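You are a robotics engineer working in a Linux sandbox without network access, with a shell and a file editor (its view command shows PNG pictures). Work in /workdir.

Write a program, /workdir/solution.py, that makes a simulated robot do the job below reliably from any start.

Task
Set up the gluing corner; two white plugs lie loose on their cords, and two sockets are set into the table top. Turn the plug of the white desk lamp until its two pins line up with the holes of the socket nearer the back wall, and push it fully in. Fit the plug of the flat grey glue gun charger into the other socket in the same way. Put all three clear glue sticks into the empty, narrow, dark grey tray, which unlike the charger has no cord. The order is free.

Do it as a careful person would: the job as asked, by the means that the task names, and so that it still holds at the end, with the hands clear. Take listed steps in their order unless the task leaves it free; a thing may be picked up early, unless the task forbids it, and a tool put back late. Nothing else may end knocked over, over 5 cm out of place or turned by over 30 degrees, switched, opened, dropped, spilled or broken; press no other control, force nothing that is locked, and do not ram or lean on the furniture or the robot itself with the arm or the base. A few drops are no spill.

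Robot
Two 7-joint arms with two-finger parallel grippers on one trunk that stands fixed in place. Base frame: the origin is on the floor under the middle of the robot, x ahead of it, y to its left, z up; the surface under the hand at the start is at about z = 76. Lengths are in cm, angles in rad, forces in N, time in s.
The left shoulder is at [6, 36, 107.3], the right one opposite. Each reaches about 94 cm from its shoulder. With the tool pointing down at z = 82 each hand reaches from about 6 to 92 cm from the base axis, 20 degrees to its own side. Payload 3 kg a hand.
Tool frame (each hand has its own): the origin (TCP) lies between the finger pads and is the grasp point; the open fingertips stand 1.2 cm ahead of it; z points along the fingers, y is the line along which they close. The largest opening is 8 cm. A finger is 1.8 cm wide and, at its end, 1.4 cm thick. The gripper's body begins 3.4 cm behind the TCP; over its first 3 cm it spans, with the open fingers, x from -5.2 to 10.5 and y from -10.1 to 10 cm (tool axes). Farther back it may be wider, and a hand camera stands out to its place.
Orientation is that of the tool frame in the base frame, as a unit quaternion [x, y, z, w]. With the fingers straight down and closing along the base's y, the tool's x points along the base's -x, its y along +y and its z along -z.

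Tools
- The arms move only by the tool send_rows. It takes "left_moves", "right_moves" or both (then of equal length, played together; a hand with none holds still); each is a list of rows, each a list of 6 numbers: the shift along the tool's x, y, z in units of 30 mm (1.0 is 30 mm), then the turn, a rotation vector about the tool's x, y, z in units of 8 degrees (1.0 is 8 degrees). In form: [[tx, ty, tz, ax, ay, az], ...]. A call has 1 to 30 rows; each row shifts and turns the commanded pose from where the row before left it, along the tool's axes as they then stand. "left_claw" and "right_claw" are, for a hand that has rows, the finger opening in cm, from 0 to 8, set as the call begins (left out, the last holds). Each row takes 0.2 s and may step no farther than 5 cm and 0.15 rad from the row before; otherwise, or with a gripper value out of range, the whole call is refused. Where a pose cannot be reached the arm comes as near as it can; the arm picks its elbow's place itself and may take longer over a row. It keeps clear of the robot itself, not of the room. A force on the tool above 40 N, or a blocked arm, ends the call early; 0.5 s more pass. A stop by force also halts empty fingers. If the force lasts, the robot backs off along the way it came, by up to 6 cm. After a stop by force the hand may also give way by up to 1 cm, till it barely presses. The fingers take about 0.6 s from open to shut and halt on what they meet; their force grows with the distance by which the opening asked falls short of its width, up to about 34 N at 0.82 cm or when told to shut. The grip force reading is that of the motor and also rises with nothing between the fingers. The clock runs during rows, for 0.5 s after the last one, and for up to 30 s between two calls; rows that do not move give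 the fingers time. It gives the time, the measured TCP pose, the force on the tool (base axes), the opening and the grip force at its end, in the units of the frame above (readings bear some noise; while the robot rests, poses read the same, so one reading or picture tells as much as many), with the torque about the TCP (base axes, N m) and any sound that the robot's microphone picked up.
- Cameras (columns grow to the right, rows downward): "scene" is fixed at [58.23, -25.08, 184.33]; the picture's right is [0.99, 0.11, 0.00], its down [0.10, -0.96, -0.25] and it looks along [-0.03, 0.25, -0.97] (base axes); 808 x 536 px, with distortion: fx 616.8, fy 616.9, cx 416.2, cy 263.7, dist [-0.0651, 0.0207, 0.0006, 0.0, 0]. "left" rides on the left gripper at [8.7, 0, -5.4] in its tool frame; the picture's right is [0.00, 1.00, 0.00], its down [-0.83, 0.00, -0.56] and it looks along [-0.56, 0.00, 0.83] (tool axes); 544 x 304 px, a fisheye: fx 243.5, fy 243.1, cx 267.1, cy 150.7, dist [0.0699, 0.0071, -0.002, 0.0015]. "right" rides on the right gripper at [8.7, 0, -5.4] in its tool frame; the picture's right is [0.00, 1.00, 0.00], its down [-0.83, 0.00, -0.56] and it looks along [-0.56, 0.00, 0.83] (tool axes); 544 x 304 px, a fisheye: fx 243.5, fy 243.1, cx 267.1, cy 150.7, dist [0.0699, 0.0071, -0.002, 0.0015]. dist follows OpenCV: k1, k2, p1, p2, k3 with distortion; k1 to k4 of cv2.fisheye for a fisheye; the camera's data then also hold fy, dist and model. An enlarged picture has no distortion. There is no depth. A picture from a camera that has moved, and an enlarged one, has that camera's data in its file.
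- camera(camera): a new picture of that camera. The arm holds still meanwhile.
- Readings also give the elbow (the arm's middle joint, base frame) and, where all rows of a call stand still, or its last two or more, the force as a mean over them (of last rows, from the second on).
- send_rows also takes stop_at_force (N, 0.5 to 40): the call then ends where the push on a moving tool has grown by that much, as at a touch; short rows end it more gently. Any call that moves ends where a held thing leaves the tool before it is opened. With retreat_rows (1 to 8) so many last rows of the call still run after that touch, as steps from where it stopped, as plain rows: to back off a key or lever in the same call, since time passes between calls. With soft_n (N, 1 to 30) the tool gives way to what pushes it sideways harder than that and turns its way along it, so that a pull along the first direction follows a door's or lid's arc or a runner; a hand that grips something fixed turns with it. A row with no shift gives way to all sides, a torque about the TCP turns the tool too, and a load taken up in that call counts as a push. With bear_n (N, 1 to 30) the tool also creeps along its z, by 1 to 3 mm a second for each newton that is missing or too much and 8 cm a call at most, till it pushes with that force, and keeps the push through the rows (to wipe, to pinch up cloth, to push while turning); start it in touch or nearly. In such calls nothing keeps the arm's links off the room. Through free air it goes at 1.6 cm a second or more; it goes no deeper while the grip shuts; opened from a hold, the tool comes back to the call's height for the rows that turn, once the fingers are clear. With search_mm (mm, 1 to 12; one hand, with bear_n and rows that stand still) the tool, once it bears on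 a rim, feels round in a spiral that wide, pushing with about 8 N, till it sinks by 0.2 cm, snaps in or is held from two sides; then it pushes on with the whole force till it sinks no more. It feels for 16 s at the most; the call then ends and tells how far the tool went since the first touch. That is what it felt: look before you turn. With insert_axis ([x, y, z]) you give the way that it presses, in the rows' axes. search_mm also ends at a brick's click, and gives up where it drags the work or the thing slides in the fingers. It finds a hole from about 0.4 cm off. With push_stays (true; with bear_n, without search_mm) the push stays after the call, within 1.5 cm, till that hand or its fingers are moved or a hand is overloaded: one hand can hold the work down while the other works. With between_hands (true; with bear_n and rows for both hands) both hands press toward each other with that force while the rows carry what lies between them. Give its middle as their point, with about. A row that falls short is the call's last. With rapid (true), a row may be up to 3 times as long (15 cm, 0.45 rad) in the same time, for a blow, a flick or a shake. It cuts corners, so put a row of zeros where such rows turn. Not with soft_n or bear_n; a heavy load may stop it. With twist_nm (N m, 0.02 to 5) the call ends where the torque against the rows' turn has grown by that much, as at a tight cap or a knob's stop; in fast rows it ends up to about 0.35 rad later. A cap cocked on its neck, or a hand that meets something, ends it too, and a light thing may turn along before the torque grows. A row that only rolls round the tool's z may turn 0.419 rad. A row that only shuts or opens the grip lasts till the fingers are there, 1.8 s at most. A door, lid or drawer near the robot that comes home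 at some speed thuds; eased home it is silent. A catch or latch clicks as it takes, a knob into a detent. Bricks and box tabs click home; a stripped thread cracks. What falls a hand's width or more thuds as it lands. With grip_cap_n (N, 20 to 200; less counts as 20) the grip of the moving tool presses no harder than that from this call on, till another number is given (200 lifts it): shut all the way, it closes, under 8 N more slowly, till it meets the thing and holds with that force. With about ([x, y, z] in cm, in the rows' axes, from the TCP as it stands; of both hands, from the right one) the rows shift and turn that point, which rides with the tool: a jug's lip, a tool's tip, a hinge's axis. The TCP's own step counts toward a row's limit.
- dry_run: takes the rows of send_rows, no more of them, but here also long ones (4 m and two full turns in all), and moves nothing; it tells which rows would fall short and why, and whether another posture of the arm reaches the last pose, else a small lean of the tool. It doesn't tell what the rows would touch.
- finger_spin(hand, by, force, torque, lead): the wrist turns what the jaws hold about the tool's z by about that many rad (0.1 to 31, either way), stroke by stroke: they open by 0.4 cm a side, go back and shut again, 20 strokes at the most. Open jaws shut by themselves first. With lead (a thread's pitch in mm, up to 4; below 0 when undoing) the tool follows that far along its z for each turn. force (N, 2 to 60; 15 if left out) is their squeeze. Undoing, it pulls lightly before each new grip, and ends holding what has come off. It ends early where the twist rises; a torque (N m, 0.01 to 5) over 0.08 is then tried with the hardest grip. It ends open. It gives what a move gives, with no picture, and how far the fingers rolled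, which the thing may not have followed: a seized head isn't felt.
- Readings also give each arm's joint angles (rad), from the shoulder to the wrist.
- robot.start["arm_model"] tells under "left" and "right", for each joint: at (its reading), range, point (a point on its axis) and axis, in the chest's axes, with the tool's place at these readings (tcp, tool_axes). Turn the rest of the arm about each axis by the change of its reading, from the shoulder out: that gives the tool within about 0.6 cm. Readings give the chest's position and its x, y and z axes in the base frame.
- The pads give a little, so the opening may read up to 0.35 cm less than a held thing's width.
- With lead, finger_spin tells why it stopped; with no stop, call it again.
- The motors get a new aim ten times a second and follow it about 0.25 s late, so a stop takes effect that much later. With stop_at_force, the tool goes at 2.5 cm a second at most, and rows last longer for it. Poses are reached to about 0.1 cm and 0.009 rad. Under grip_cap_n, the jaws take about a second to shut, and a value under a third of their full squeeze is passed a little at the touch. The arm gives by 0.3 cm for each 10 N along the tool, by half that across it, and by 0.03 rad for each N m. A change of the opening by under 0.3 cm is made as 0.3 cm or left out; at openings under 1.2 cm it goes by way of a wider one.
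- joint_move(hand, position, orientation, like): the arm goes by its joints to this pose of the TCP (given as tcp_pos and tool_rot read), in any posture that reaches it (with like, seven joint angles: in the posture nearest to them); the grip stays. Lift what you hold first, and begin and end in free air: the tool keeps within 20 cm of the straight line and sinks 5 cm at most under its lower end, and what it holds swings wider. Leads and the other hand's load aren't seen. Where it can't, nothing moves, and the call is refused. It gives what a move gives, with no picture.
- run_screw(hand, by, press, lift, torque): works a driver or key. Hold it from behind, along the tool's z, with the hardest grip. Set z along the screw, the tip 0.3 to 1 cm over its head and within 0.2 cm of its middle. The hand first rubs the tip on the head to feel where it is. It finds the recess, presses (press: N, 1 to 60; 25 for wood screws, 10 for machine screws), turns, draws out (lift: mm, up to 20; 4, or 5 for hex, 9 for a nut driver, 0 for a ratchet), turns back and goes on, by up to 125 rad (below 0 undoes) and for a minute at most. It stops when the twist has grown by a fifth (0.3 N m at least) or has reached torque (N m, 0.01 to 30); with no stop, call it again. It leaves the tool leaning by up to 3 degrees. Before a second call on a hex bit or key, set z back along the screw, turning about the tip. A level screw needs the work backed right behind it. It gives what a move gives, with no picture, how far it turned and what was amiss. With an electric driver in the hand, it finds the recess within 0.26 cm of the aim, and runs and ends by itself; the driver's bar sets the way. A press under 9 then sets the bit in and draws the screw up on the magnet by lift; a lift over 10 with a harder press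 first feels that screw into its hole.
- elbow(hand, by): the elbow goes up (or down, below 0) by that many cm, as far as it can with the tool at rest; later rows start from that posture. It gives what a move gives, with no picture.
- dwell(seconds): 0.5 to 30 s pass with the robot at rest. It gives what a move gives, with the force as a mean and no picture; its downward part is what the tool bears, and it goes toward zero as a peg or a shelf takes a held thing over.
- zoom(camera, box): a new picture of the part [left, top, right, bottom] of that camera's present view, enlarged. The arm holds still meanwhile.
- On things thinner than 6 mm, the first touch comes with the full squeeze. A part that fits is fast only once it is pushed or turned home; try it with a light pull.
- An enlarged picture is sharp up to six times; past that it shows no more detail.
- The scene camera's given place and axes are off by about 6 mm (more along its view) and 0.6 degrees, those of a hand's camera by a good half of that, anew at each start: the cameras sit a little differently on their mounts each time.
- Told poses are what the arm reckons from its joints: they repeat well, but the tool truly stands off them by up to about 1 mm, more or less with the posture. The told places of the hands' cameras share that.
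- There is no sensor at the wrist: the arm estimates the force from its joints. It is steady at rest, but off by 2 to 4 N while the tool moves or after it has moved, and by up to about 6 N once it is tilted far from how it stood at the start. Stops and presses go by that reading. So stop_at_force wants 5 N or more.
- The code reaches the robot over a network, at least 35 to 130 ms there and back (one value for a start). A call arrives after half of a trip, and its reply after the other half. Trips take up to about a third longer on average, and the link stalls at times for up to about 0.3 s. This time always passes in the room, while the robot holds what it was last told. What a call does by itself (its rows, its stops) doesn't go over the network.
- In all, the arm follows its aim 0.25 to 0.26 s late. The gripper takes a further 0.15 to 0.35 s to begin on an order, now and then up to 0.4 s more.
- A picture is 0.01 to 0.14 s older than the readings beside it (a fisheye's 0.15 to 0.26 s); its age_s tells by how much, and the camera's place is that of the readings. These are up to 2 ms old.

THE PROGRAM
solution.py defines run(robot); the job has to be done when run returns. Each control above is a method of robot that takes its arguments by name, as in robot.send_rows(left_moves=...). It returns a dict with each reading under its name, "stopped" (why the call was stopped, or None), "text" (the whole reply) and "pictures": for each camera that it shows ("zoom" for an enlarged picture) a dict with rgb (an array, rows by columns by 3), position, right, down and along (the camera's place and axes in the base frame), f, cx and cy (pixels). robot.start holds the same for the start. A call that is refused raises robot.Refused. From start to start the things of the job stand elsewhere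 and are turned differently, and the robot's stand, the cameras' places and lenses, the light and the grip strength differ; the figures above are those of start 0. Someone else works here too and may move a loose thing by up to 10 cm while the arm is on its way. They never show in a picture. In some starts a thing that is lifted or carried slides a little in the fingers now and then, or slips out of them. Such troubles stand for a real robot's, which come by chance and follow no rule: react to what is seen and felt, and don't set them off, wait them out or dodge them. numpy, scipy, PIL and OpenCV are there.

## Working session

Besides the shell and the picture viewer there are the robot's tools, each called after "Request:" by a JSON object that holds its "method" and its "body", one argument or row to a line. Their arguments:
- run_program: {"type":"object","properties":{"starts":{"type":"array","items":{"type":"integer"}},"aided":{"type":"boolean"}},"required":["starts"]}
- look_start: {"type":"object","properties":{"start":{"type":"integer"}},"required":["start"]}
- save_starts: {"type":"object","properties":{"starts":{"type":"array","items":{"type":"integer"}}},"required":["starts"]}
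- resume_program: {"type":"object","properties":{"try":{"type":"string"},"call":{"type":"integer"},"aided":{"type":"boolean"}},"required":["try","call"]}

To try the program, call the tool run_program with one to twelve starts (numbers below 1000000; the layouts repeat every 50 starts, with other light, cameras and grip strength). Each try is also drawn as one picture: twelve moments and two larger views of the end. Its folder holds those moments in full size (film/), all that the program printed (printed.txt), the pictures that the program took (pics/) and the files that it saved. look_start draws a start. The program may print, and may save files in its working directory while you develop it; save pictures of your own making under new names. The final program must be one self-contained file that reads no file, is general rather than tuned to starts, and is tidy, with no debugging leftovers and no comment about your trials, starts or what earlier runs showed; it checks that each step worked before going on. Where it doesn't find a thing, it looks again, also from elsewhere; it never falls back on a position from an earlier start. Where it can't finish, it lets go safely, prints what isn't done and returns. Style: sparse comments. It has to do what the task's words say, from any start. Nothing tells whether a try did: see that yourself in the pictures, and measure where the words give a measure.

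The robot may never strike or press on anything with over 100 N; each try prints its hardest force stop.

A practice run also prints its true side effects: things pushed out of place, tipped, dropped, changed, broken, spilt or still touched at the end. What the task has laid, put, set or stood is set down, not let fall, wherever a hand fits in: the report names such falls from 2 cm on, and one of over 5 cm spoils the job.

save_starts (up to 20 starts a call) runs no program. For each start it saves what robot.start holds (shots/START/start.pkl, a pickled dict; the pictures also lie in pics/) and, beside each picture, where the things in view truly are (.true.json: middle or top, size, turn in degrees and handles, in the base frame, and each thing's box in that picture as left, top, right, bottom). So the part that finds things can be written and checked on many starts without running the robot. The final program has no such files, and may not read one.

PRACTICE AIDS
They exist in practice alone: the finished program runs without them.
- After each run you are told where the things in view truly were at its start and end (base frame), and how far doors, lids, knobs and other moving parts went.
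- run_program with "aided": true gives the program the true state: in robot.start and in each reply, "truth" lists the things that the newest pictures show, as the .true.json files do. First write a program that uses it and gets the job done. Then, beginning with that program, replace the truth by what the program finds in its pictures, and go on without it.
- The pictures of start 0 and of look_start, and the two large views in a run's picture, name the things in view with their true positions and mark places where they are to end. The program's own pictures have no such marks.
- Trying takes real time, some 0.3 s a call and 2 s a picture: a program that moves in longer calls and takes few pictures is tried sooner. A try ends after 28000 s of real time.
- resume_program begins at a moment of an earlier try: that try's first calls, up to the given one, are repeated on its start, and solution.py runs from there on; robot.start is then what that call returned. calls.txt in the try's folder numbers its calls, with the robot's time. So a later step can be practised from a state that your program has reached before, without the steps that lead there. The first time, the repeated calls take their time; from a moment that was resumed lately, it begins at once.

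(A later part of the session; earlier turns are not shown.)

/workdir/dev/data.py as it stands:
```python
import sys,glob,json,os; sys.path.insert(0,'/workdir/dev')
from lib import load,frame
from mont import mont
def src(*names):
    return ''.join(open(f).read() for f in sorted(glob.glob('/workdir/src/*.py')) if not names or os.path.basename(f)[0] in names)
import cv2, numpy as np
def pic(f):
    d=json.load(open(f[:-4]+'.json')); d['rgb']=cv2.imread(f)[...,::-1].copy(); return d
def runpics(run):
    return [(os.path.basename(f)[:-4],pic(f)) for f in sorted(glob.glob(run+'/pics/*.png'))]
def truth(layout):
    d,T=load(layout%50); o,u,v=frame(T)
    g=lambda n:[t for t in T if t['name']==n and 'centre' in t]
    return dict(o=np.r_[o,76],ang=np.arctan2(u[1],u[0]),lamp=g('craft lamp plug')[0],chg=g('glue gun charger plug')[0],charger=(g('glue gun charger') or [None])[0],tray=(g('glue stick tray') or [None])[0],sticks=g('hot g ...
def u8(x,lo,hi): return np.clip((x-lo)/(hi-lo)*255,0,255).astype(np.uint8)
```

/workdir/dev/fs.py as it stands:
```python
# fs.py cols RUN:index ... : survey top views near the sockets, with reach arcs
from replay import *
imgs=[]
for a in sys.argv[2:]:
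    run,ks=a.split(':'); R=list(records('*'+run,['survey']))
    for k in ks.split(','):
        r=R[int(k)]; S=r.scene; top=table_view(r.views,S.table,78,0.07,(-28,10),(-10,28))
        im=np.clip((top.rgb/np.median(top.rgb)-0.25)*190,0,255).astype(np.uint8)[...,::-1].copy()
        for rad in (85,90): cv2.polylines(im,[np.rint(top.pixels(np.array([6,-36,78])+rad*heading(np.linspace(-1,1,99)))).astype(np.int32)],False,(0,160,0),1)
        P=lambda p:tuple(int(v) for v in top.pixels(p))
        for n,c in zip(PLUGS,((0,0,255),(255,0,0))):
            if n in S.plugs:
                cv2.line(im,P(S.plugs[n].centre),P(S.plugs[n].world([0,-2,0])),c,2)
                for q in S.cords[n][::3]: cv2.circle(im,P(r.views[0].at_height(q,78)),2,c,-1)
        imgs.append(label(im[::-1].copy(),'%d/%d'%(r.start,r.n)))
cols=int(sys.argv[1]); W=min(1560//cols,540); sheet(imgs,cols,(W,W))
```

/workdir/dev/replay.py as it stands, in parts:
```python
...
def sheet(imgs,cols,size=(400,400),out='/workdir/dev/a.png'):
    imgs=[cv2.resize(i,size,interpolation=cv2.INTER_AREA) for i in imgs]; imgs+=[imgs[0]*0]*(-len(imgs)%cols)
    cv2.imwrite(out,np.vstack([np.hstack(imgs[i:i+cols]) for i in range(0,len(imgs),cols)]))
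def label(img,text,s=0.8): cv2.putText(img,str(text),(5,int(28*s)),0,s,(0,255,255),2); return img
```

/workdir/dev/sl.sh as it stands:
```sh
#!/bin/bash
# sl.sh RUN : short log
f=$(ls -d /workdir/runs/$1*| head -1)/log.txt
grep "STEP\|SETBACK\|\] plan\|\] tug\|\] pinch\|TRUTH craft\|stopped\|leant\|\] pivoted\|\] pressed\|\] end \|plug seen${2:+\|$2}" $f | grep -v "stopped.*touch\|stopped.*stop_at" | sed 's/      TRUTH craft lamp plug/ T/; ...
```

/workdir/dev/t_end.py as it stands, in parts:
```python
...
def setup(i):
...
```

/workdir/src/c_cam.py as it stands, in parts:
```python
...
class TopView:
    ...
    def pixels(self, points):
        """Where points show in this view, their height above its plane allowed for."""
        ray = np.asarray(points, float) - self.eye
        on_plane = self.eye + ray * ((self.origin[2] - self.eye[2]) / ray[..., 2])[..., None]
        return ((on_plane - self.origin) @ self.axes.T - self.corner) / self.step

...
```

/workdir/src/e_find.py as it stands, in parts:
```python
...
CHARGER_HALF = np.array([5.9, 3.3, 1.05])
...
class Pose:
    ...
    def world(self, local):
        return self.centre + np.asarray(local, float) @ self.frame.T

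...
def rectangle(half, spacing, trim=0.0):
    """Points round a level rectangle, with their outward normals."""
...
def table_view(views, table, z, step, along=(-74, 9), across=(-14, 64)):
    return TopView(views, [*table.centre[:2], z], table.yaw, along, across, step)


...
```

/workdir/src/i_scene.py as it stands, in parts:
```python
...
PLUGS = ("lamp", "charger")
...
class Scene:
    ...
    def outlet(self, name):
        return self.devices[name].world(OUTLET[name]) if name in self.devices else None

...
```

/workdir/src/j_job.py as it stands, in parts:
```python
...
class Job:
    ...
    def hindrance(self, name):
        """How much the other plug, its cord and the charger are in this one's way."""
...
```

View /workdir/dev/a.png

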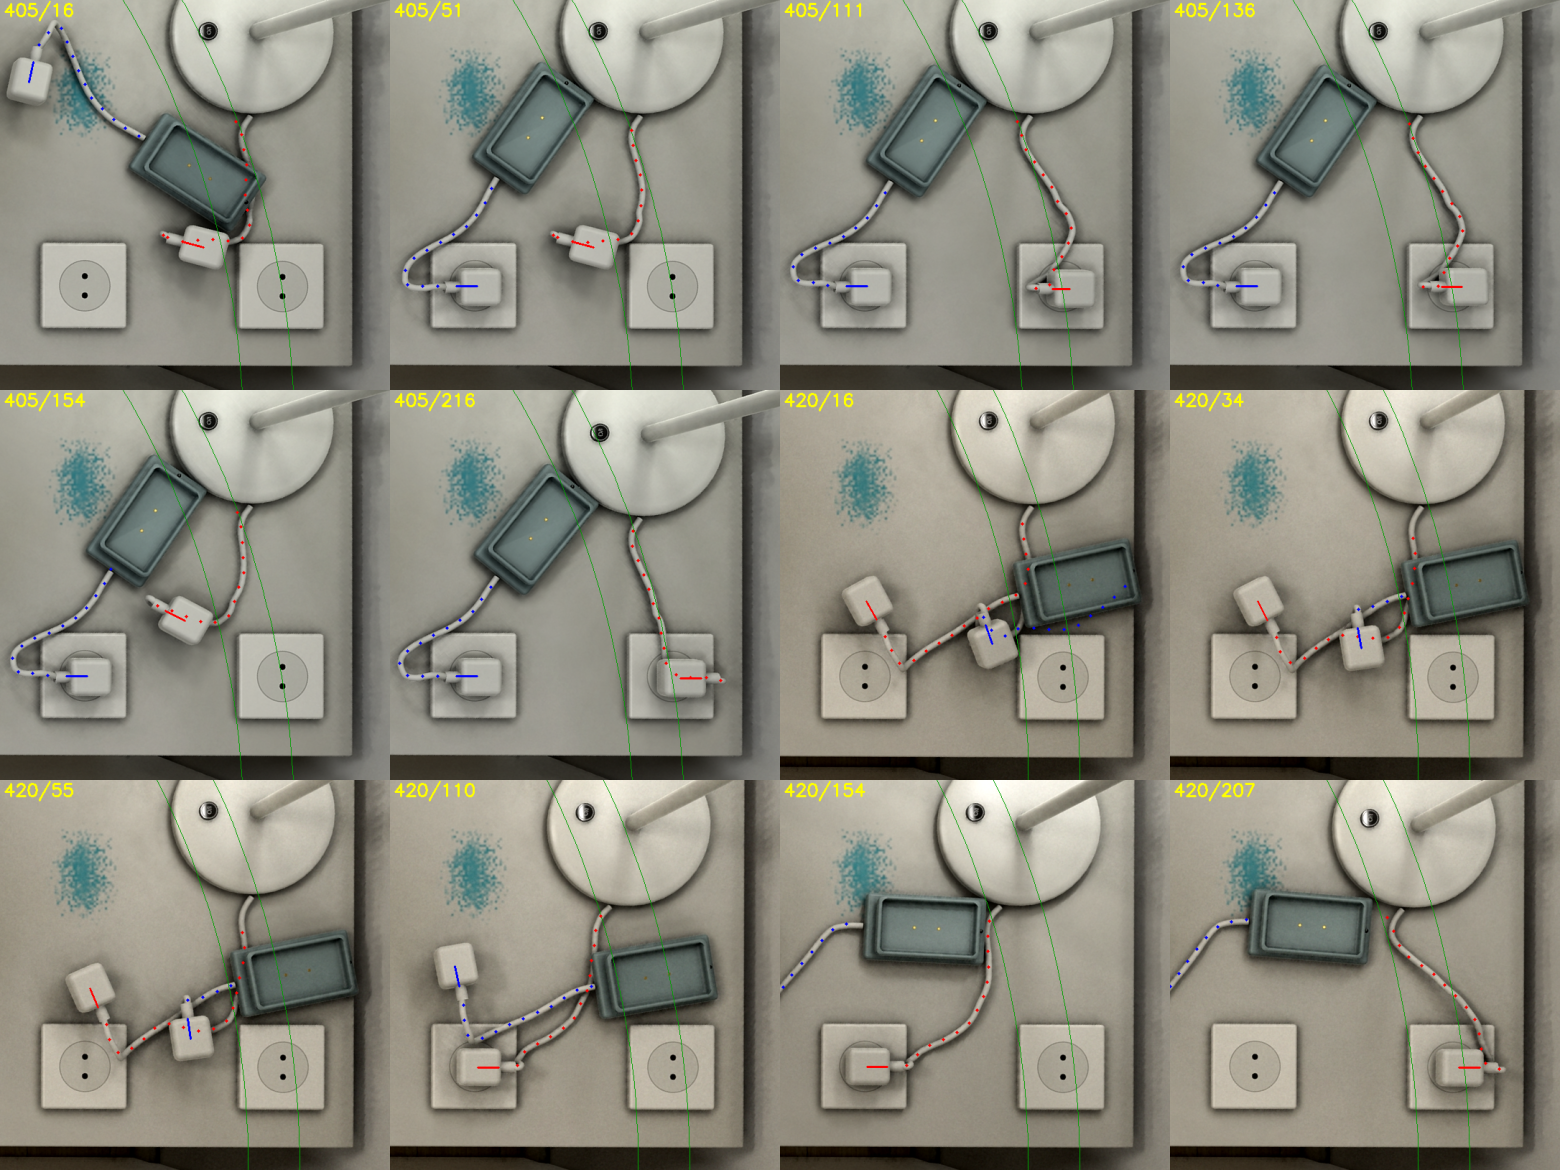

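```bash
cd /workdir && bash dev/sl.sh 045_start420 "strand\|glow\|\] plugs" | grep -v " T err\| Tc err\|plug seen\|changed by" | head -64; ls runs/045_start420/pics | tr '\n' ' ' | cut -c1-1500
```

```text
[16] plugs (((-20.00 7.00) 1.01 -12.20 -31.60 25.00 19.50) ((-8.00 3.00) 0.97 -8.90 -12.20 13.50 13.50))
[16] STEP charger
[16] plan 7.23 grasp [-0.00 -1.10 0.42] 32.00 skew 11.00 goal [-19.50 0.00 1.20] turn 67.21
[18] plan 7.31 grasp [-0.00 -1.10 0.42] 45.00 skew 11.00 goal [-19.50 0.00 1.20] turn 66.60
[25]     row 4 (right hand): the held thing left the tool; the commanded pose is now the measured one
[25] SETBACK the thing slipped or was held back
[34] plugs (((-20.00 7.00) 1.01 -7.30 -4.80 24.50 17.00) ((-10.00 3.00) 0.96 -9.10 -5.20 14.50 5.50))
[34] STEP lamp
[34] plan 13.27 grasp [0.00 1.10 0.42] 25.00 skew 0.00 goal [-5.00 0.00 2.35] turn 62.75
[36] plan 12.81 grasp [0.00 1.10 0.42] 25.00 skew 0.00 goal [-5.00 0.00 2.35] turn 63.02
[42] SETBACK the thing cannot be carried there in this grasp
[55] plugs (((-20.00 8.00) 1.00 -7.40 -4.50 24.50 18.00) ((-10.00 3.00) 0.98 -8.40 -3.40 14.50 5.50))
[55] STEP charger
[55] plan 3.62 grasp [-0.00 -0.60 0.55] 10.00 skew 0.00 goal [-19.50 0.00 1.20] turn -96.58
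[57] plan 4.45 grasp [-0.00 -0.60 0.55] 0.00 skew 0.00 goal [-19.50 0.00 1.20] turn -97.98
[84] end 0.85 [16.00 2.10 -1.68] False
[99] pressed [-0.36 -0.16 0.65] False
[110] plugs (((-22.00 10.00) 0.99 -7.00 0.20 22.50 17.00) ((-19.00 0.00) 0.90 -4.50 0.00 19.00 11.50))
[110] strand [[2.72 -0.42] [3.35 -1.77] [3.99 -3.12] [4.53 -4.52]]
[110] SETBACK the cord cannot be reached
[117] plugs (((-22.00 10.00) 0.99 -9.60 0.30 22.00 17.50) ((-19.00 0.00) 0.89 -0.60 -0.10 19.50 11.50))
[117] STEP charger
[117] plan 1.34 grasp [0.00 0.00 0.70] 0.00 skew 0.00 goal [-19.50 0.00 1.20] turn 79.54
[119] plan 0.93 grasp [0.00 0.00 0.70] 0.00 skew 0.00 goal [-19.50 0.00 1.20] turn 79.82
[132]     row 2  passed its limit at 40 N (the readings are from after the
[134]     row 1  passed its limit at 48 N (the readings are from after the
[136] SETBACK something lies on the socket
[154] plugs (((-20.00 0.00) 0.94 4.40 -7.50 19.50 19.50) ((-33.00 12.00) 0.93 -19.10 -0.70 21.50 18.00))
[154] STEP lamp
[154] plan 3.52 grasp [0.00 0.60 0.55] 39.00 skew 0.00 goal [0.00 0.00 1.20] turn -0.09
[156] plan 2.85 grasp [0.00 0.60 0.55] 39.00 skew 0.00 goal [0.00 0.00 1.20] turn 0.16
[182] end 1.35 [33.88 6.08 0.05] False
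[196] pressed [-0.17 0.07 0.54] False
[207] plugs (((0.00 -0.00) 0.95 -4.90 -47.90 21.00 19.50) ((-33.00 12.00) 0.95 -19.80 5.00 21.50 18.50))
[207] strand [[2.81 -2.42] [4.25 -2.03] [5.49 -1.18] [6.72 -0.33]]
[207] SETBACK the plug stands on its cord
[214] plugs (((0.00 -0.00) 0.95 -5.10 -47.90 21.00 19.50) ((-33.00 12.00) 0.95 -19.80 5.00 21.50 18.50))
[214] STEP lamp
[214] plan 22.29 grasp [0.00 1.00 0.40] 42.00 skew 0.00 goal [-8.98 0.18 2.20] turn 0.00
[216] plan 21.79 grasp [0.00 1.00 0.40] 42.00 skew 0.00 goal [-8.82 0.16 2.20] turn 0.00
[231] plugs (((-33.00 12.00) 0.93 -21.60 3.90 21.50 19.00) ((-9.00 -1.00) 0.90 -0.60 -12.90 19.00 19.50))
[231] STEP charger
[231] plan 0.78 grasp [0.00 0.00 0.70] 0.00 skew 0.00 goal [-19.50 0.00 1.20] turn 71.37
[233] plan 12.75 grasp [1.27 -0.00 1.42] 45.00 skew 0.00 goal [-19.50 0.00 1.20] turn 71.01
[235] plan 12.58 grasp [1.27 -0.00 1.42] 45.00 skew 0.00 goal [-19.50 0.00 1.20] turn 71.96
[260] end 1.27 [8.87 2.16 4.94] False
[273] pressed [-0.07 -0.10 0.01] True
[284] glow 0.01
[284] plugs (((-19.00 -0.00) 1.00 -12.20 100.00 25.00 18.00) ((-9.00 -1.00) 0.88 14.00 -12.80 19.00 14.50))
[284] STEP lamp
[284] plan 9.18 grasp [-0.00 -0.60 0.55] 18.00 skew 0.00 goal [-5.72 0.00 2.26] turn 182.82
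[286] plan 8.01 grasp [-0.00 -0.60 0.55] 18.00 skew 0.00 goal [-5.72 0.00 2.26] turn 183.92
[315] end 1.04 [34.00 4.83 -2.92] False
[332] pressed [-0.10 -0.01 0.76] False
[343] plugs (((-19.00 -0.00) 1.00 -12.20 100.00 21.50 18.00) ((0.00 -0.00) 0.84 9.00 -14.50 20.50 19.50))
[343] strand [[-2.80 -0.75] [-4.18 -0.16] [-5.62 0.23] [-7.07 -0.07]]
[343] SETBACK the cord cannot be reached
[356] plugs (((-19.00 -0.00) 1.00 -12.20 100.00 21.50 18.50) ((0.00 -0.00) 0.83 9.10 -14.80 20.50 19.50))
[356] STEP lamp
[356] plan 15.43 grasp [-0.00 -0.60 0.55] 45.00 skew 0.00 goal [0.00 0.00 1.20] turn 0.47
[358] plan 14.93 grasp [-0.00 -0.60 0.55] 45.00 skew 0.00 goal [0.00 0.00 1.20] turn 0.25
[376] end 0.81 [1.69 2.25 4.99] False
[391]     row 4  passed its limit at 41 N (the readings are from after the
[391] pressed [0.54 -0.17 -2.32] False
000_left.json 000_left.png 000_right.json 000_right.png 000_scene.json 000_scene.png 001_scene.json 001_scene.png 002_zoom.json 002_zoom.png 004_zoom.json 004_zoom.png 005_zoom.json 005_zoom.png 006_zoom.json 006_zoom.png 007_right.json 007_right.png 012_scene.json 012_scene.png 013_zoom.json 013_zoom.png 014_zoom.json 014_zoom.png 015_zoom.json 015_zoom.png 016_zoom.json 016_zoom.png 017_zoom.json 017_zoom.png 018_zoom.json 018_zoom.png 021_zoom.json 021_zoom.png 026_zoom.json 026_zoom.png 028_zoom.json 028_zoom.png 034_scene.json 034_scene.png 035_zoom.json 035_zoom.png 036_zoom.json 036_zoom.png 037_zoom.json 037_zoom.png 038_zoom.json 038_zoom.png 039_zoom.json 039_zoom.png 040_zoom.json 040_zoom.png 043_zoom.json 043_zoom.png 048_zoom.json 048_zoom.png 050_zoom.json 050_zoom.png 060_scene.json 060_scene.png 061_zoom.json 061_zoom.png 062_zoom.json 062_zoom.png 063_zoom.json 063_zoom.png 064_zoom.json 064_zoom.png 065_zoom.json 065_zoom.png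 066_zoom.json 066_zoom.png 069_zoom.json 069_zoom.png 074_zoom.json 074_zoom.png 076_zoom.json 076_zoom.png 080_zoom.json 080_zoom.png 081_zoom.json 081_zoom.png 084_zoom.json 084_zoom.png 101_zoom.json 101_zoom.png 122_zoom.json 122_zoom.png 124_scene.json 124_scene.png 125_zoom.json 125_zoom.png 126_zoom.json 126_zoom.png 127_zoom.json 127_zoom.png 128_zoom.json 128_zoom.png 129_zoom.json 129_zoom.png 130_zoom.json 130_zoom.png 131_scene.json 131_scene.png 132_zoom.json 132_zoom.png 133_zoom.json 133_zoom.png 134_zoom.json 134_zoom.p
```

```bash
cd /workdir && cat dev/mo.py; ls runs/045_start420/ runs/045_start420/film | tr '\n' ' ' | cut -c1-2500; ls runs/045_start420/pics/*.png | xargs -n1 basename | sed 's/.png//' | tr '\n' ' ' | cut -c400-2500
```

```text
# mo.py RUN cols first[:last] : montage of a run's pictures
import sys,glob,cv2,numpy as np
F=sorted(glob.glob(glob.glob('/workdir/runs/'+sys.argv[1]+'*')[-1]+'/pics/*.png')); F=F[slice(*[int(x) if x else None for x in sys.argv[3].split(':')])]
c=int(sys.argv[2]); W=1560//c; H=int(W*float(sys.argv[4] if len(sys.argv)>4 else 0.62)); I=[]
for f in F:
    im=cv2.imread(f); s=min(W/im.shape[1],H/im.shape[0]); im=cv2.resize(im,None,fx=s,fy=s,interpolation=cv2.INTER_AREA)[:H,:W]; o=np.zeros((H,W,3),np.uint8); o[:im.shape[0],:im.shape[1]]=np.clip(im*(150/np.median(im)),0,255); cv2.putText(o,f.split('/')[-1][:-4],(4,16),0,0.55,(0,255,255),2); I.append(o)
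I+=[I[0]*0]*(-len(I)%c); cv2.imwrite('/workdir/dev/a.png',np.vstack([np.hstack(I[i:i+c]) for i in range(0,len(I),c)]))
runs/045_start420/: calls.txt dump.pkl film film.png keys.json log.txt pics printed.txt solution.py  runs/045_start420/film: 00_0s.png 01_41s.png 02_86s.png 03_136s.png 04_189s.png 05_295s.png 06_435s.png 07_578s.png 08_713s.png 09_788s.png 10_868s.png 11_976s.png 
oom 124_scene 125_zoom 126_zoom 127_zoom 128_zoom 129_zoom 130_zoom 131_scene 132_zoom 133_zoom 134_zoom 135_zoom 136_zoom 137_zoom 140_zoom 144_zoom 146_zoom 150_zoom 151_zoom 153_zoom 172_scene 173_zoom 174_zoom 175_zoom 176_zoom 177_zoom 178_zoom 181_zoom 185_zoom 187_zoom 190_zoom 191_zoom 193_zoom 208_zoom 227_zoom 229_scene 230_zoom 231_zoom 232_zoom 233_zoom 234_zoom 235_zoom 236_scene 237_zoom 238_zoom 239_zoom 240_zoom 241_zoom 242_zoom 245_zoom 254_scene 255_zoom 256_zoom 257_zoom 258_zoom 259_zoom 260_zoom 262_zoom 265_zoom 269_zoom 271_zoom 274_zoom 275_zoom 277_zoom 291_zoom 308_zoom 310_scene 311_zoom 312_zoom 313_zoom 314_zoom 315_zoom 316_zoom 318_zoom 322_zoom 324_zoom 329_zoom 330_zoom 332_zoom 348_zoom 369_zoom 372_scene 373_zoom 374_zoom 375_zoom 376_zoom 377_zoom 378_zoom 385_scene 386_zoom 387_zoom 388_zoom 389_zoom 390_zoom 391_zoom 393_zoom 397_zoom 399_zoom 402_zoom 403_zoom 406_zoom 412_zoom 431_zoom 434_scene 435_zoom 436_zoom 437_zoom 438_zoom 439_zoom 440_zoom 441_scene 442_zoom 443_zoom 444_zoom 445_zoom 446_zoom 447_zoom 449_zoom 454_right 458_right 462_right 466_right 469_right 471_scene 472_zoom 473_zoom 474_zoom 475_zoom 476_zoom 477_zoom 479_zoom 481_scene 482_zoom 483_zoom 484_zoom 485_zoom 486_zoom 487_zoom 489_zoom 491_scene 492_zoom 493_zoom 494_zoom 495_zoom 496_zoom 497_zoom 499_right 500_zoom 501_zoom 502_zoom 503_zoom 506_zoom 507_left 508_zoom 509_zoom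 511_left 512_zoom 513_zoom 517_right 518_zoom 519_zoom 521_right 522_zoom 523_zoom 524_zoom 
```

```bash
cd /workdir && cat dev/replay.py dev/rp.py dev/exp.py dev/e9.py dev/dbg.py
```

```text
import sys,time,pickle,types; sys.path.insert(0,'/workdir/dev')
from data import *
exec(src())
def note(*a): pass
check=dump=note_call=note
np.set_printoptions(precision=2,suppress=True,linewidth=170)
def records(pattern,kinds):
    for run in sorted(glob.glob(f'/workdir/runs/{pattern}')):
        if not os.path.exists(run+'/dump.pkl'): continue
        if not os.path.exists(run+'/keys.json'):
            json.dump({int(cv2.imread(f)[::7,::11].astype(int).sum()):f for f in glob.glob(run+'/pics/*.png')},open(run+'/keys.json','w'))
        keys=json.load(open(run+'/keys.json'))
        def make(x):
            t,v=x
            if t=='view':
                o=View.__new__(View); vars(o).update(v); o.cache={}; o.file=keys[str(v['key'])]; o.rgb=cv2.imread(o.file)[...,::-1].copy(); return o
            if t=='pose': return Pose(*v)
            if t=='scene':
                o=Scene(make(v['table'])); vars(o).update({k:make(w) for k,w in v.items()}); return o
            if t=='dict': return {k:make(w) for k,w in v.items()}
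            if t=='list': return [make(w) for w in v]
            return v
        with open(run+'/dump.pkl','rb') as f:
            while True:
                try: kind,n,tr,things=pickle.load(f)
                except EOFError: break
                if kind in kinds:
                    try: r=types.SimpleNamespace(**make(things))
                    except (KeyError,TypeError): break
                    r.kind,r.n,r.truth,r.run=kind,n,tr or [],os.path.basename(run); r.start=int(run.split('start')[-1]); yield r
def nearest(r,name,p):
    T=[t for t in r.truth if t['name'].endswith(name) and 'centre' in t and t.get('size')]
    return min(T,key=lambda t:norm(np.array(t['centre'])-p)) if T else None
def draw_plug(view,pose,img=None,colour=(0,0,255)):
    img=view.rgb[...,::-1].copy() if img is None else img
    pts,w=FINE_PLUG.outline(pose.local(view.position)[None])[:2]
    for p in view.project(pose.world(pts[0][w[0]>0])): cv2.circle(img,(int(round(p[0])),int(round(p[1]))),1,colour,-1)
    return img
def sheet(imgs,cols,size=(400,400),out='/workdir/dev/a.png'):
    imgs=[cv2.resize(i,size,interpolation=cv2.INTER_AREA) for i in imgs]; imgs+=[imgs[0]*0]*(-len(imgs)%cols)
    cv2.imwrite(out,np.vstack([np.hstack(imgs[i:i+cols]) for i in range(0,len(imgs),cols)]))
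def label(img,text,s=0.8): cv2.putText(img,str(text),(5,int(28*s)),0,s,(0,255,255),2); return img
# helpers to re-plan from a recorded survey
from t_end import *
def job(run,k):
    r=list(records('*'+run,['survey']))[k]; J=Job(FR(truth(r.start)['start'])); J.scene=r.scene
    return J,r.scene,r
def say(pl,S):
    return 'NONE' if not pl else '%.1f p%d o%.1f t%d e%.0f%s'%(pl.cost,np.degrees(np.arcsin(pl.grasp.frame[2,0])),norm(pl.grasp.centre[:2]),np.degrees(pl.goal.turn),pl.goal.ending.cost if pl.goal.ending else -1,(' PIVOT' if pl.goal.facing.any() else '')+(' VIA' if not np.isnan(pl.goal.via[0]) else '')+(' FETCH %s'%S.table.local(pl.goal.centre)[:2].round() if not pl.goal.ending else '')+(' skew %d'%np.degrees(pl.skew) if pl.skew else ''))
# exp.py SCRIPT [RUN SURVEY_INDEX]: experiment build; embeds the arm model, cameras and a recorded scene
import sys,glob,pickle,base64; sys.path.insert(0,'/workdir/dev')
from data import *
st=truth(0)['start']
keep={'arm_model':st['arm_model'],'chest position':st['chest position']}
scene=None
if len(sys.argv)>2:
    run=glob.glob('/workdir/runs/*'+sys.argv[2])[-1]; R=[]
    with open(run+'/dump.pkl','rb') as f:
        try:
            while True: R.append(pickle.load(f))
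        except EOFError: pass
    scene=[r for r in R if r[0]=='survey'][int(sys.argv[3])][3][1]; keep['view']=scene['views'][1][0][1]; scene=scene['scene']
s=src()+open('/workdir/dev/dbg.py').read()+'''
import pickle,base64
_KEEP,_SCENE=pickle.loads(base64.b64decode(%r))
def _make(x):
    t,v=x
    if t=='pose': return Pose(*v)
    if t=='view': return None
    if t=='scene':
        o=Scene(_make(v['table'])); vars(o).update({k:_make(w) for k,w in v.items()}); return o
    if t=='dict': return {k:_make(w) for k,w in v.items()}
    if t=='list': return [_make(w) for w in v]
    return v
def tr(J,name,cam="right"):
    J.rig.call("camera",camera=cam)
    t=[t for t in _S["truth"] if t["name"].endswith(name) and "centre" in t]
    return t[0] if t else None
def show(J,tag,name="lamp plug",cam="right"):
    t=tr(J,name,cam); a=J.rig.arms[0]
    note(tag,"gap %%.2f"%%a.gap,"F",a.force,"tcp",a.pose.centre,"yaw %%.0f"%%np.degrees(a.point[5]),t and (t["centre"],t["yaw"],t["tilt"],norm(np.array(t["centre"][:2])-[6,-36]))); return t
class _R:
    def __init__(s,robot):
        s.robot=robot; s.start={**robot.start,**robot.dwell(seconds=0.5),**_KEEP}
        s.start['pictures']={c:robot.camera(camera=c)['pictures'][c] for c in('scene','left','right')}
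    def __getattr__(s,k): return getattr(s.robot,k)
def setup(robot):
    J=Job(_R(robot))
    if _SCENE:
        J.scene=_make(_SCENE)
        for n,h in J.scene.homes.items(): J.scene.plugs[n]=h
        J.scene.told_apart=bool(J.scene.homes); c=J.rig.overhead; v=_KEEP['view']; c.shift=c.wide.axes@(v['position']-c.wide.position); c.turn=-rotvec(v['axes']@c.wide.axes.T)
    else: J.find_table()
    J.stowed=3
    return J
def cont(robot):
    J=setup(robot); J.find_table=J.measure_sockets=Scene.read_sticks=lambda *a,**k:None; J.scene.sticks=[]; J.scene.mirages=[]
    J.work(); print(J.undone())
''' % base64.b64encode(pickle.dumps((keep,scene)))+open(sys.argv[1]).read()
compile(s,'solution.py','exec'); open('/workdir/solution.py','w').write(s)
run = cont


import re as _re, time as _time
_S = {"clock": 0, "n": 0, "truth": None, "pic": 0}


def _fmt(x):
    if isinstance(x, np.ndarray): return "[" + " ".join(_fmt(v) for v in x) + "]"
    if isinstance(x, (float, np.floating)): return f"{x:.2f}"
    if isinstance(x, (list, tuple)): return "(" + " ".join(_fmt(v) for v in x) + ")"
    return str(x)


def note(*a):
    with open("log.txt", "a") as f:
        f.write(f"[{_S['n']} {_S['clock']:.0f}s] " + " ".join(_fmt(x) for x in a) + "\n")


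def note_call(name, arguments, reply):
    _S["n"] += 1
    _S["clock"] = reply.get("clock", _S["clock"])
    if reply.get("truth"): _S["truth"] = reply["truth"]
    if reply.get("stopped"): note("   stopped:", reply["stopped"][:110])
    for line in reply["text"].split("\n"):
        if name not in ("zoom", "camera") and not line.startswith(("left_", "right_", "chest", "clock", "right joints", "left joints", "stopped in", "stops so far", "hardest press")):
            note("   text:", line[:200])


def check(name, centre, frame=None):
    things = [t for t in _S["truth"] or [] if t["name"].endswith(name) and "centre" in t and t.get("size")]
    if not things: return
    t = min(things, key=lambda t: norm(np.array(t["centre"]) - centre))
    extra = [] if frame is None else ["yaw err", wrap(np.degrees(bearing(frame[:, 0])) - t["yaw"], 360 if "plug" in name else 180), "tilt", np.degrees(np.arccos(min(frame[2, 2], 1))), "true", t["tilt"]]
    note("      TRUTH", t["name"], "err", centre - t["centre"], "z", t["centre"][2], *extra)


def _plain(x):
    if isinstance(x, View):
        return ("view", {**{k: v for k, v in vars(x).items() if k not in ("rgb", "cache")}, "key": int(x.rgb[::7, ::11].astype(int).sum())})
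    if isinstance(x, Pose): return ("pose", (x.centre, x.frame, x.score))
    if isinstance(x, Scene): return ("scene", {k: _plain(v) for k, v in vars(x).items()})
    if isinstance(x, dict): return ("dict", {k: _plain(v) for k, v in x.items()})
    if isinstance(x, (list, tuple)): return ("list", [_plain(v) for v in x])
    return ("raw", x)


def dump(kind, **things):
    import pickle
    with open("dump.pkl", "ab") as f:
        pickle.dump((kind, _S["n"], _S["truth"], _plain(things)), f)
```

```bash
cd /workdir && cat > dev/mn.py <<'E'
# mn.py RUN cols n,n,n [aspect]: montage of the pictures with these numbers
import sys,glob,cv2,numpy as np
d=glob.glob('/workdir/runs/'+sys.argv[1]+'*')[-1]; F=[sorted(glob.glob('%s/pics/%03d_*.png'%(d,int(n))))[0] for n in sys.argv[3].split(',')]
c=int(sys.argv[2]); W=min(1560//c,520); H=int(W*float(sys.argv[4] if len(sys.argv)>4 else 0.62)); I=[]
for f in F:
    im=cv2.imread(f); s=min(W/im.shape[1],H/im.shape[0]); im=cv2.resize(im,None,fx=s,fy=s,interpolation=cv2.INTER_AREA)[:H,:W]; o=np.zeros((H,W,3),np.uint8); o[:im.shape[0],:im.shape[1]]=np.clip(im*(150/np.median(im)),0,255); cv2.putText(o,f.split('/')[-1][:-4],(4,16),0,0.55,(0,255,255),2); I.append(o)
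I+=[I[0]*0]*(-len(I)%c); cv2.imwrite('/workdir/dev/a.png',np.vstack([np.hstack(I[i:i+c]) for i in range(0,len(I),c)]))
E
python3 dev/mn.py 045_start420 4 69,76,84,101,122,181,187,193,208,227,348,369 0.8
```

```text
(no output)
```

View /workdir/dev/a.png

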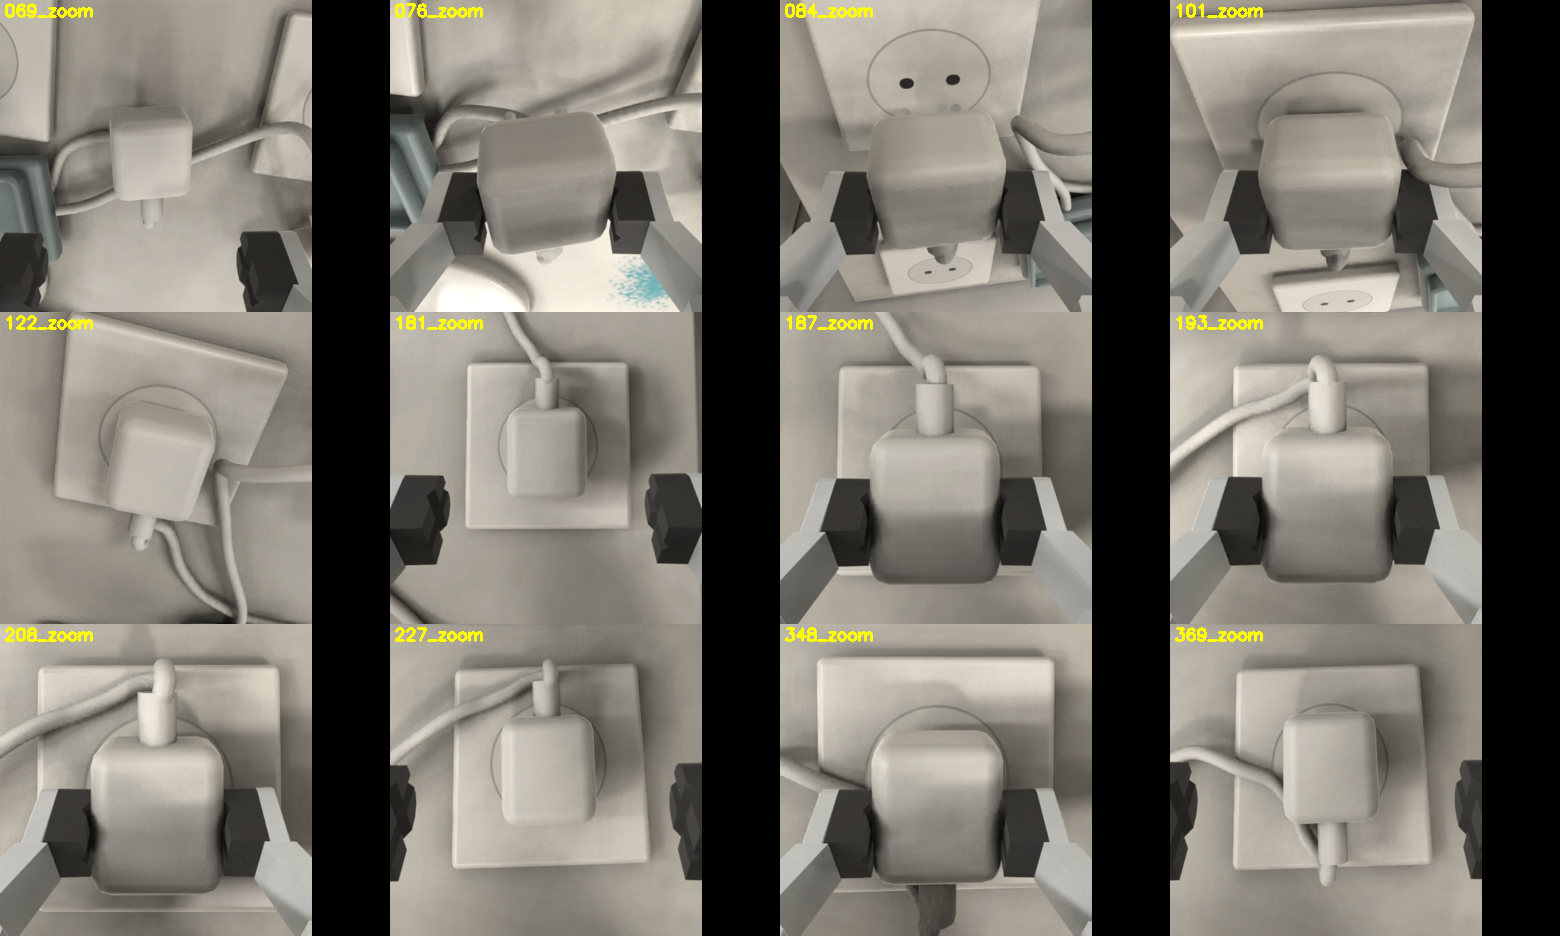

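```bash
cd /workdir/dev && python3 fs.py 4 045_start468:0,1,2,4 045_start438:0,1,2,3 045_start482:0,2,5,8 2>&1 | tail -3; cat t_end.py | head -50
```

```text
from replay import *
class FR:
    def __init__(s,d): s.start=d
def setup(i):
    T=truth(i); J=Job(FR(T['start'])); table=Pose(T['o']+[0,0,.9],yawed(T['ang'])); S=J.scene=Scene(table)
    V=Survey(None,[View(T['start']['pictures']['scene'])])
    P=[Pose(np.r_[T[k]['centre'][:2],79.05],yawed(np.radians(T[k]['yaw'])),0.9) for k in ('lamp','chg')]
    S.plugs=dict(zip(PLUGS,P)); S.plugs_in=lambda v:P
    S.read_lamp(V)
    if 'lamp' not in S.devices and i!=48: S.devices['lamp']=Pose(table.world([-3,25,-.9]),table.frame@yawed(np.pi))
    if T['charger']:
        c=Pose(T['charger']['centre'],yawed(np.radians(T['charger']['yaw']))); S.devices['charger']=c
    else: S.read_boxes(V)
    if T['tray']: S.tray=Pose(T['tray']['centre'],yawed(np.radians(T['tray']['yaw'])))
    S.read_plugs(V)
    for n,p in zip(PLUGS,P):
        if S.plugs.get(n) is not p: S.plugs[n]=p; S.cords[n]=np.zeros((0,3))
    return J,S,V
def one(i):
    J,S,V=setup(i); top=table_view(V,S.table,77.5,0.15,(-60,10),(-18,32))
    im=np.clip((top.rgb/np.median(top.rgb)-0.3)*220,0,255).astype(np.uint8)[...,::-1].copy()
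    P=lambda pts:np.rint(top.pixels(pts)).astype(np.int32); out=[]
    for n,col in zip(PLUGS,((0,0,255),(255,0,0))):
        t=time.time(); En=S.endings(n,J.rig.arms[0].chain.shoulder); C,tr,c=Scene.endings.__globals__['DEBUG']; tr=np.stack(tr,1); c=np.array(c); w,k=np.unravel_index(c.argmin(),c.shape)
        j=C.joints(tr[:,w,k]); cv2.polylines(im,[P(j[-1])],False,col,2); cv2.polylines(im,[P(j[0])],False,(0,200,255),1)
        if n=='charger':
            cv2.polylines(im,[P(j[:,-1])],False,(0,160,0),2); f=Pose(j[-1,-1],yawed(tr[-1,w,k,-1]))
            cv2.polylines(im,[P(f.world(CHARGER_HALF*[[1,1,0],[1,-1,0],[-1,-1,0],[-1,1,0]]))],True,col,1)
        if k: cv2.polylines(im,[P(j[:,0])],False,(255,0,255),1)
        out.append('%s %.1f: '%(n[0],c.min())+' '.join('%d%s=%.0f'%(np.degrees(e.turn),'' if np.isnan(e.via[0]) else 'v%d'%e.via[2],e.cost) for e in sorted(En,key=lambda e:e.cost)[:4]))
    return label(im[::-1].copy(),i,1.1),'%d '%i+' | '.join(out)+' %.1fs'%(time.time()-t)
if __name__=='__main__':
    from multiprocessing import Pool
    with Pool(2) as p: R=p.map(one,eval(sys.argv[1]))
    print('\n'.join(r[1] for r in R)); cols=int(sys.argv[2]); W=1560//cols; sheet([r[0] for r in R],cols,(W,W*50//70))
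```

View /workdir/dev/a.png

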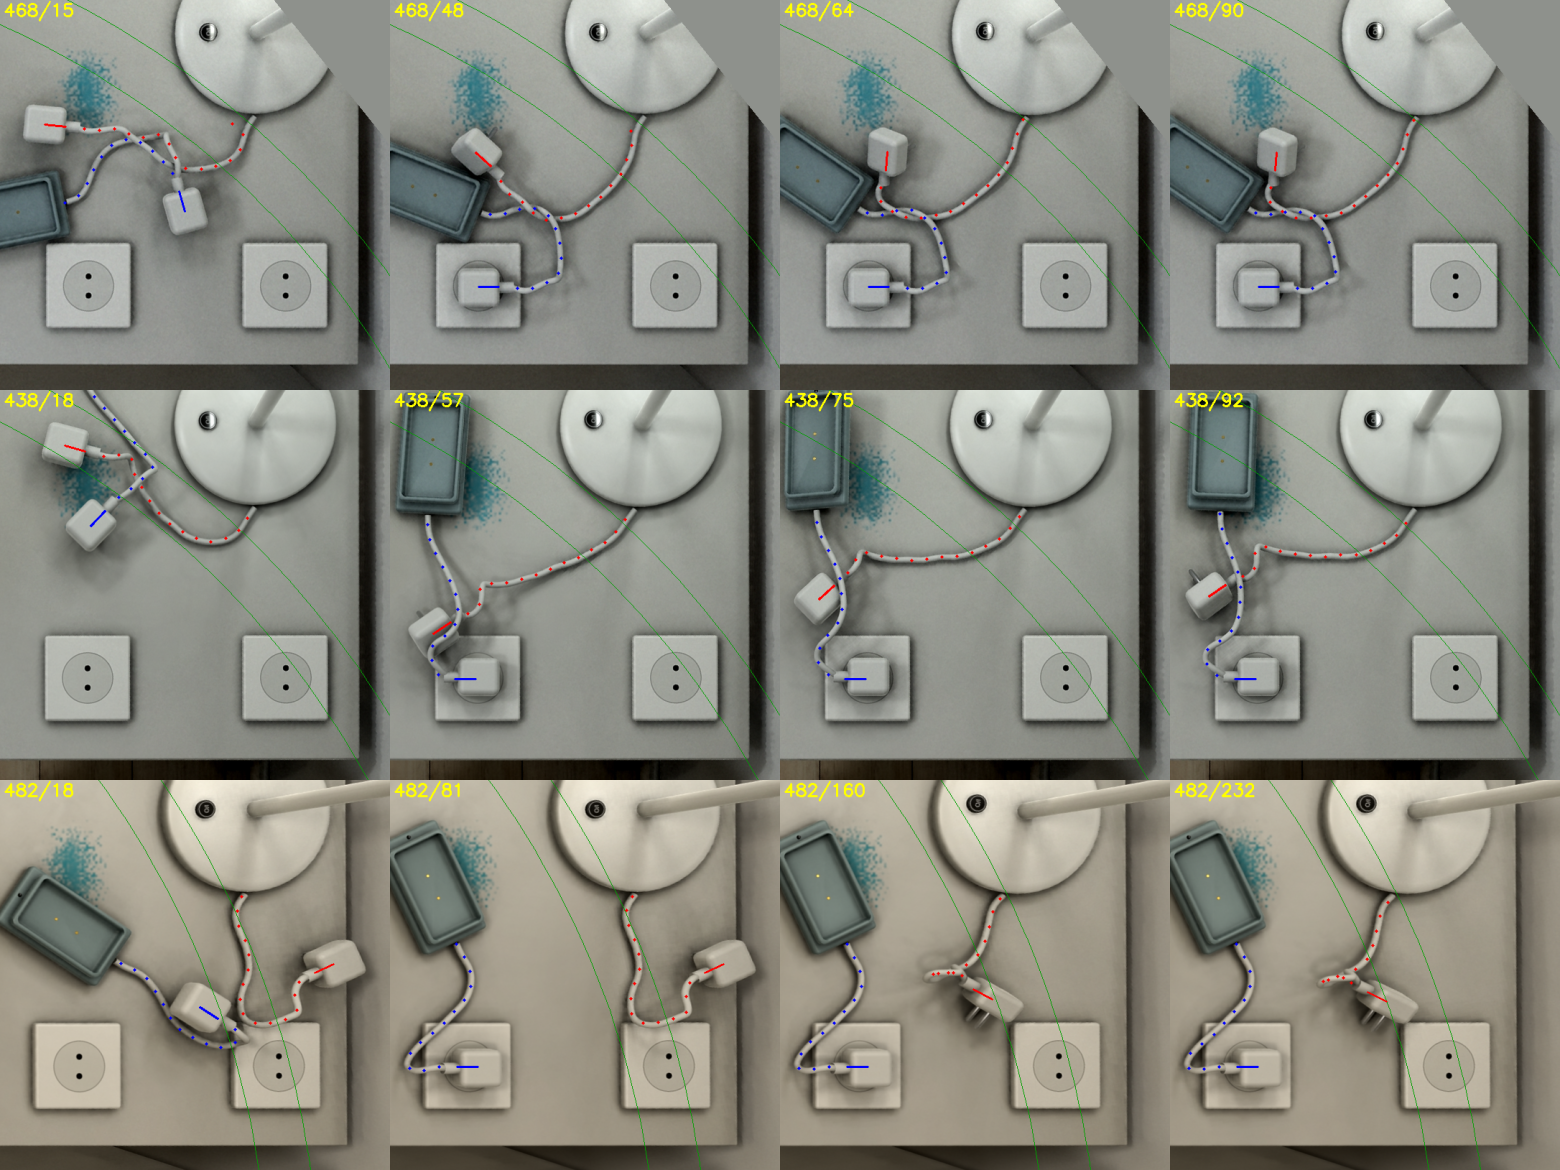

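```bash
cd /workdir/dev && cat > t_cross.py <<'E'
from t_end import *
def one2(i):
    J,S,V=setup(i)
    hull=cv2.convexHull(np.array([S.plugs['lamp'].centre,S.table.centre,*S.cords['lamp'],*([S.outlet('lamp')] if 'lamp' in S.devices else [])])[:,:2].astype(np.float32))
    pts=[S.plugs['charger'].centre,*S.cords['charger']]
    if 'charger' in S.devices: pts+=list(S.devices['charger'].world(rectangle(CHARGER_HALF,1)[0]))
    d=max(cv2.pointPolygonTest(hull,(float(p[0]),float(p[1])),True) for p in pts)
    top=table_view(V,S.table,77.5,0.15,(-45,10),(-10,40))
    im=np.clip((top.rgb/np.median(top.rgb)-0.3)*220,0,255).astype(np.uint8)[...,::-1].copy()
    for n,c in zip(PLUGS,((0,0,255),(255,0,0))): cv2.circle(im,tuple(int(v) for v in top.pixels(S.plugs[n].centre)),4,c,-1)
    h=[0.1*k+J.hindrance(n) for k,n in enumerate(PLUGS)]
    return i,d,label(im[::-1].copy(),'%d %s'%(i,'LC'[int(h[1]<h[0])]),1.1)
if __name__=='__main__':
    from multiprocessing import Pool
    with Pool(2) as p: R=p.map(one2,range(50))
    R=[r for r in R if r[1]>-2]; print([(r[0],round(r[1],1)) for r in R])
    sheet([r[2] for r in R],6,(260,236))
E
OMP_NUM_THREADS=1 python3 t_cross.py
```

```text
[(5, 2.9), (6, 2.1), (7, 3.9), (15, 1.1), (18, 2.6), (20, 2.8), (38, 1.8), (39, 2.3), (43, 5.0)]
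```

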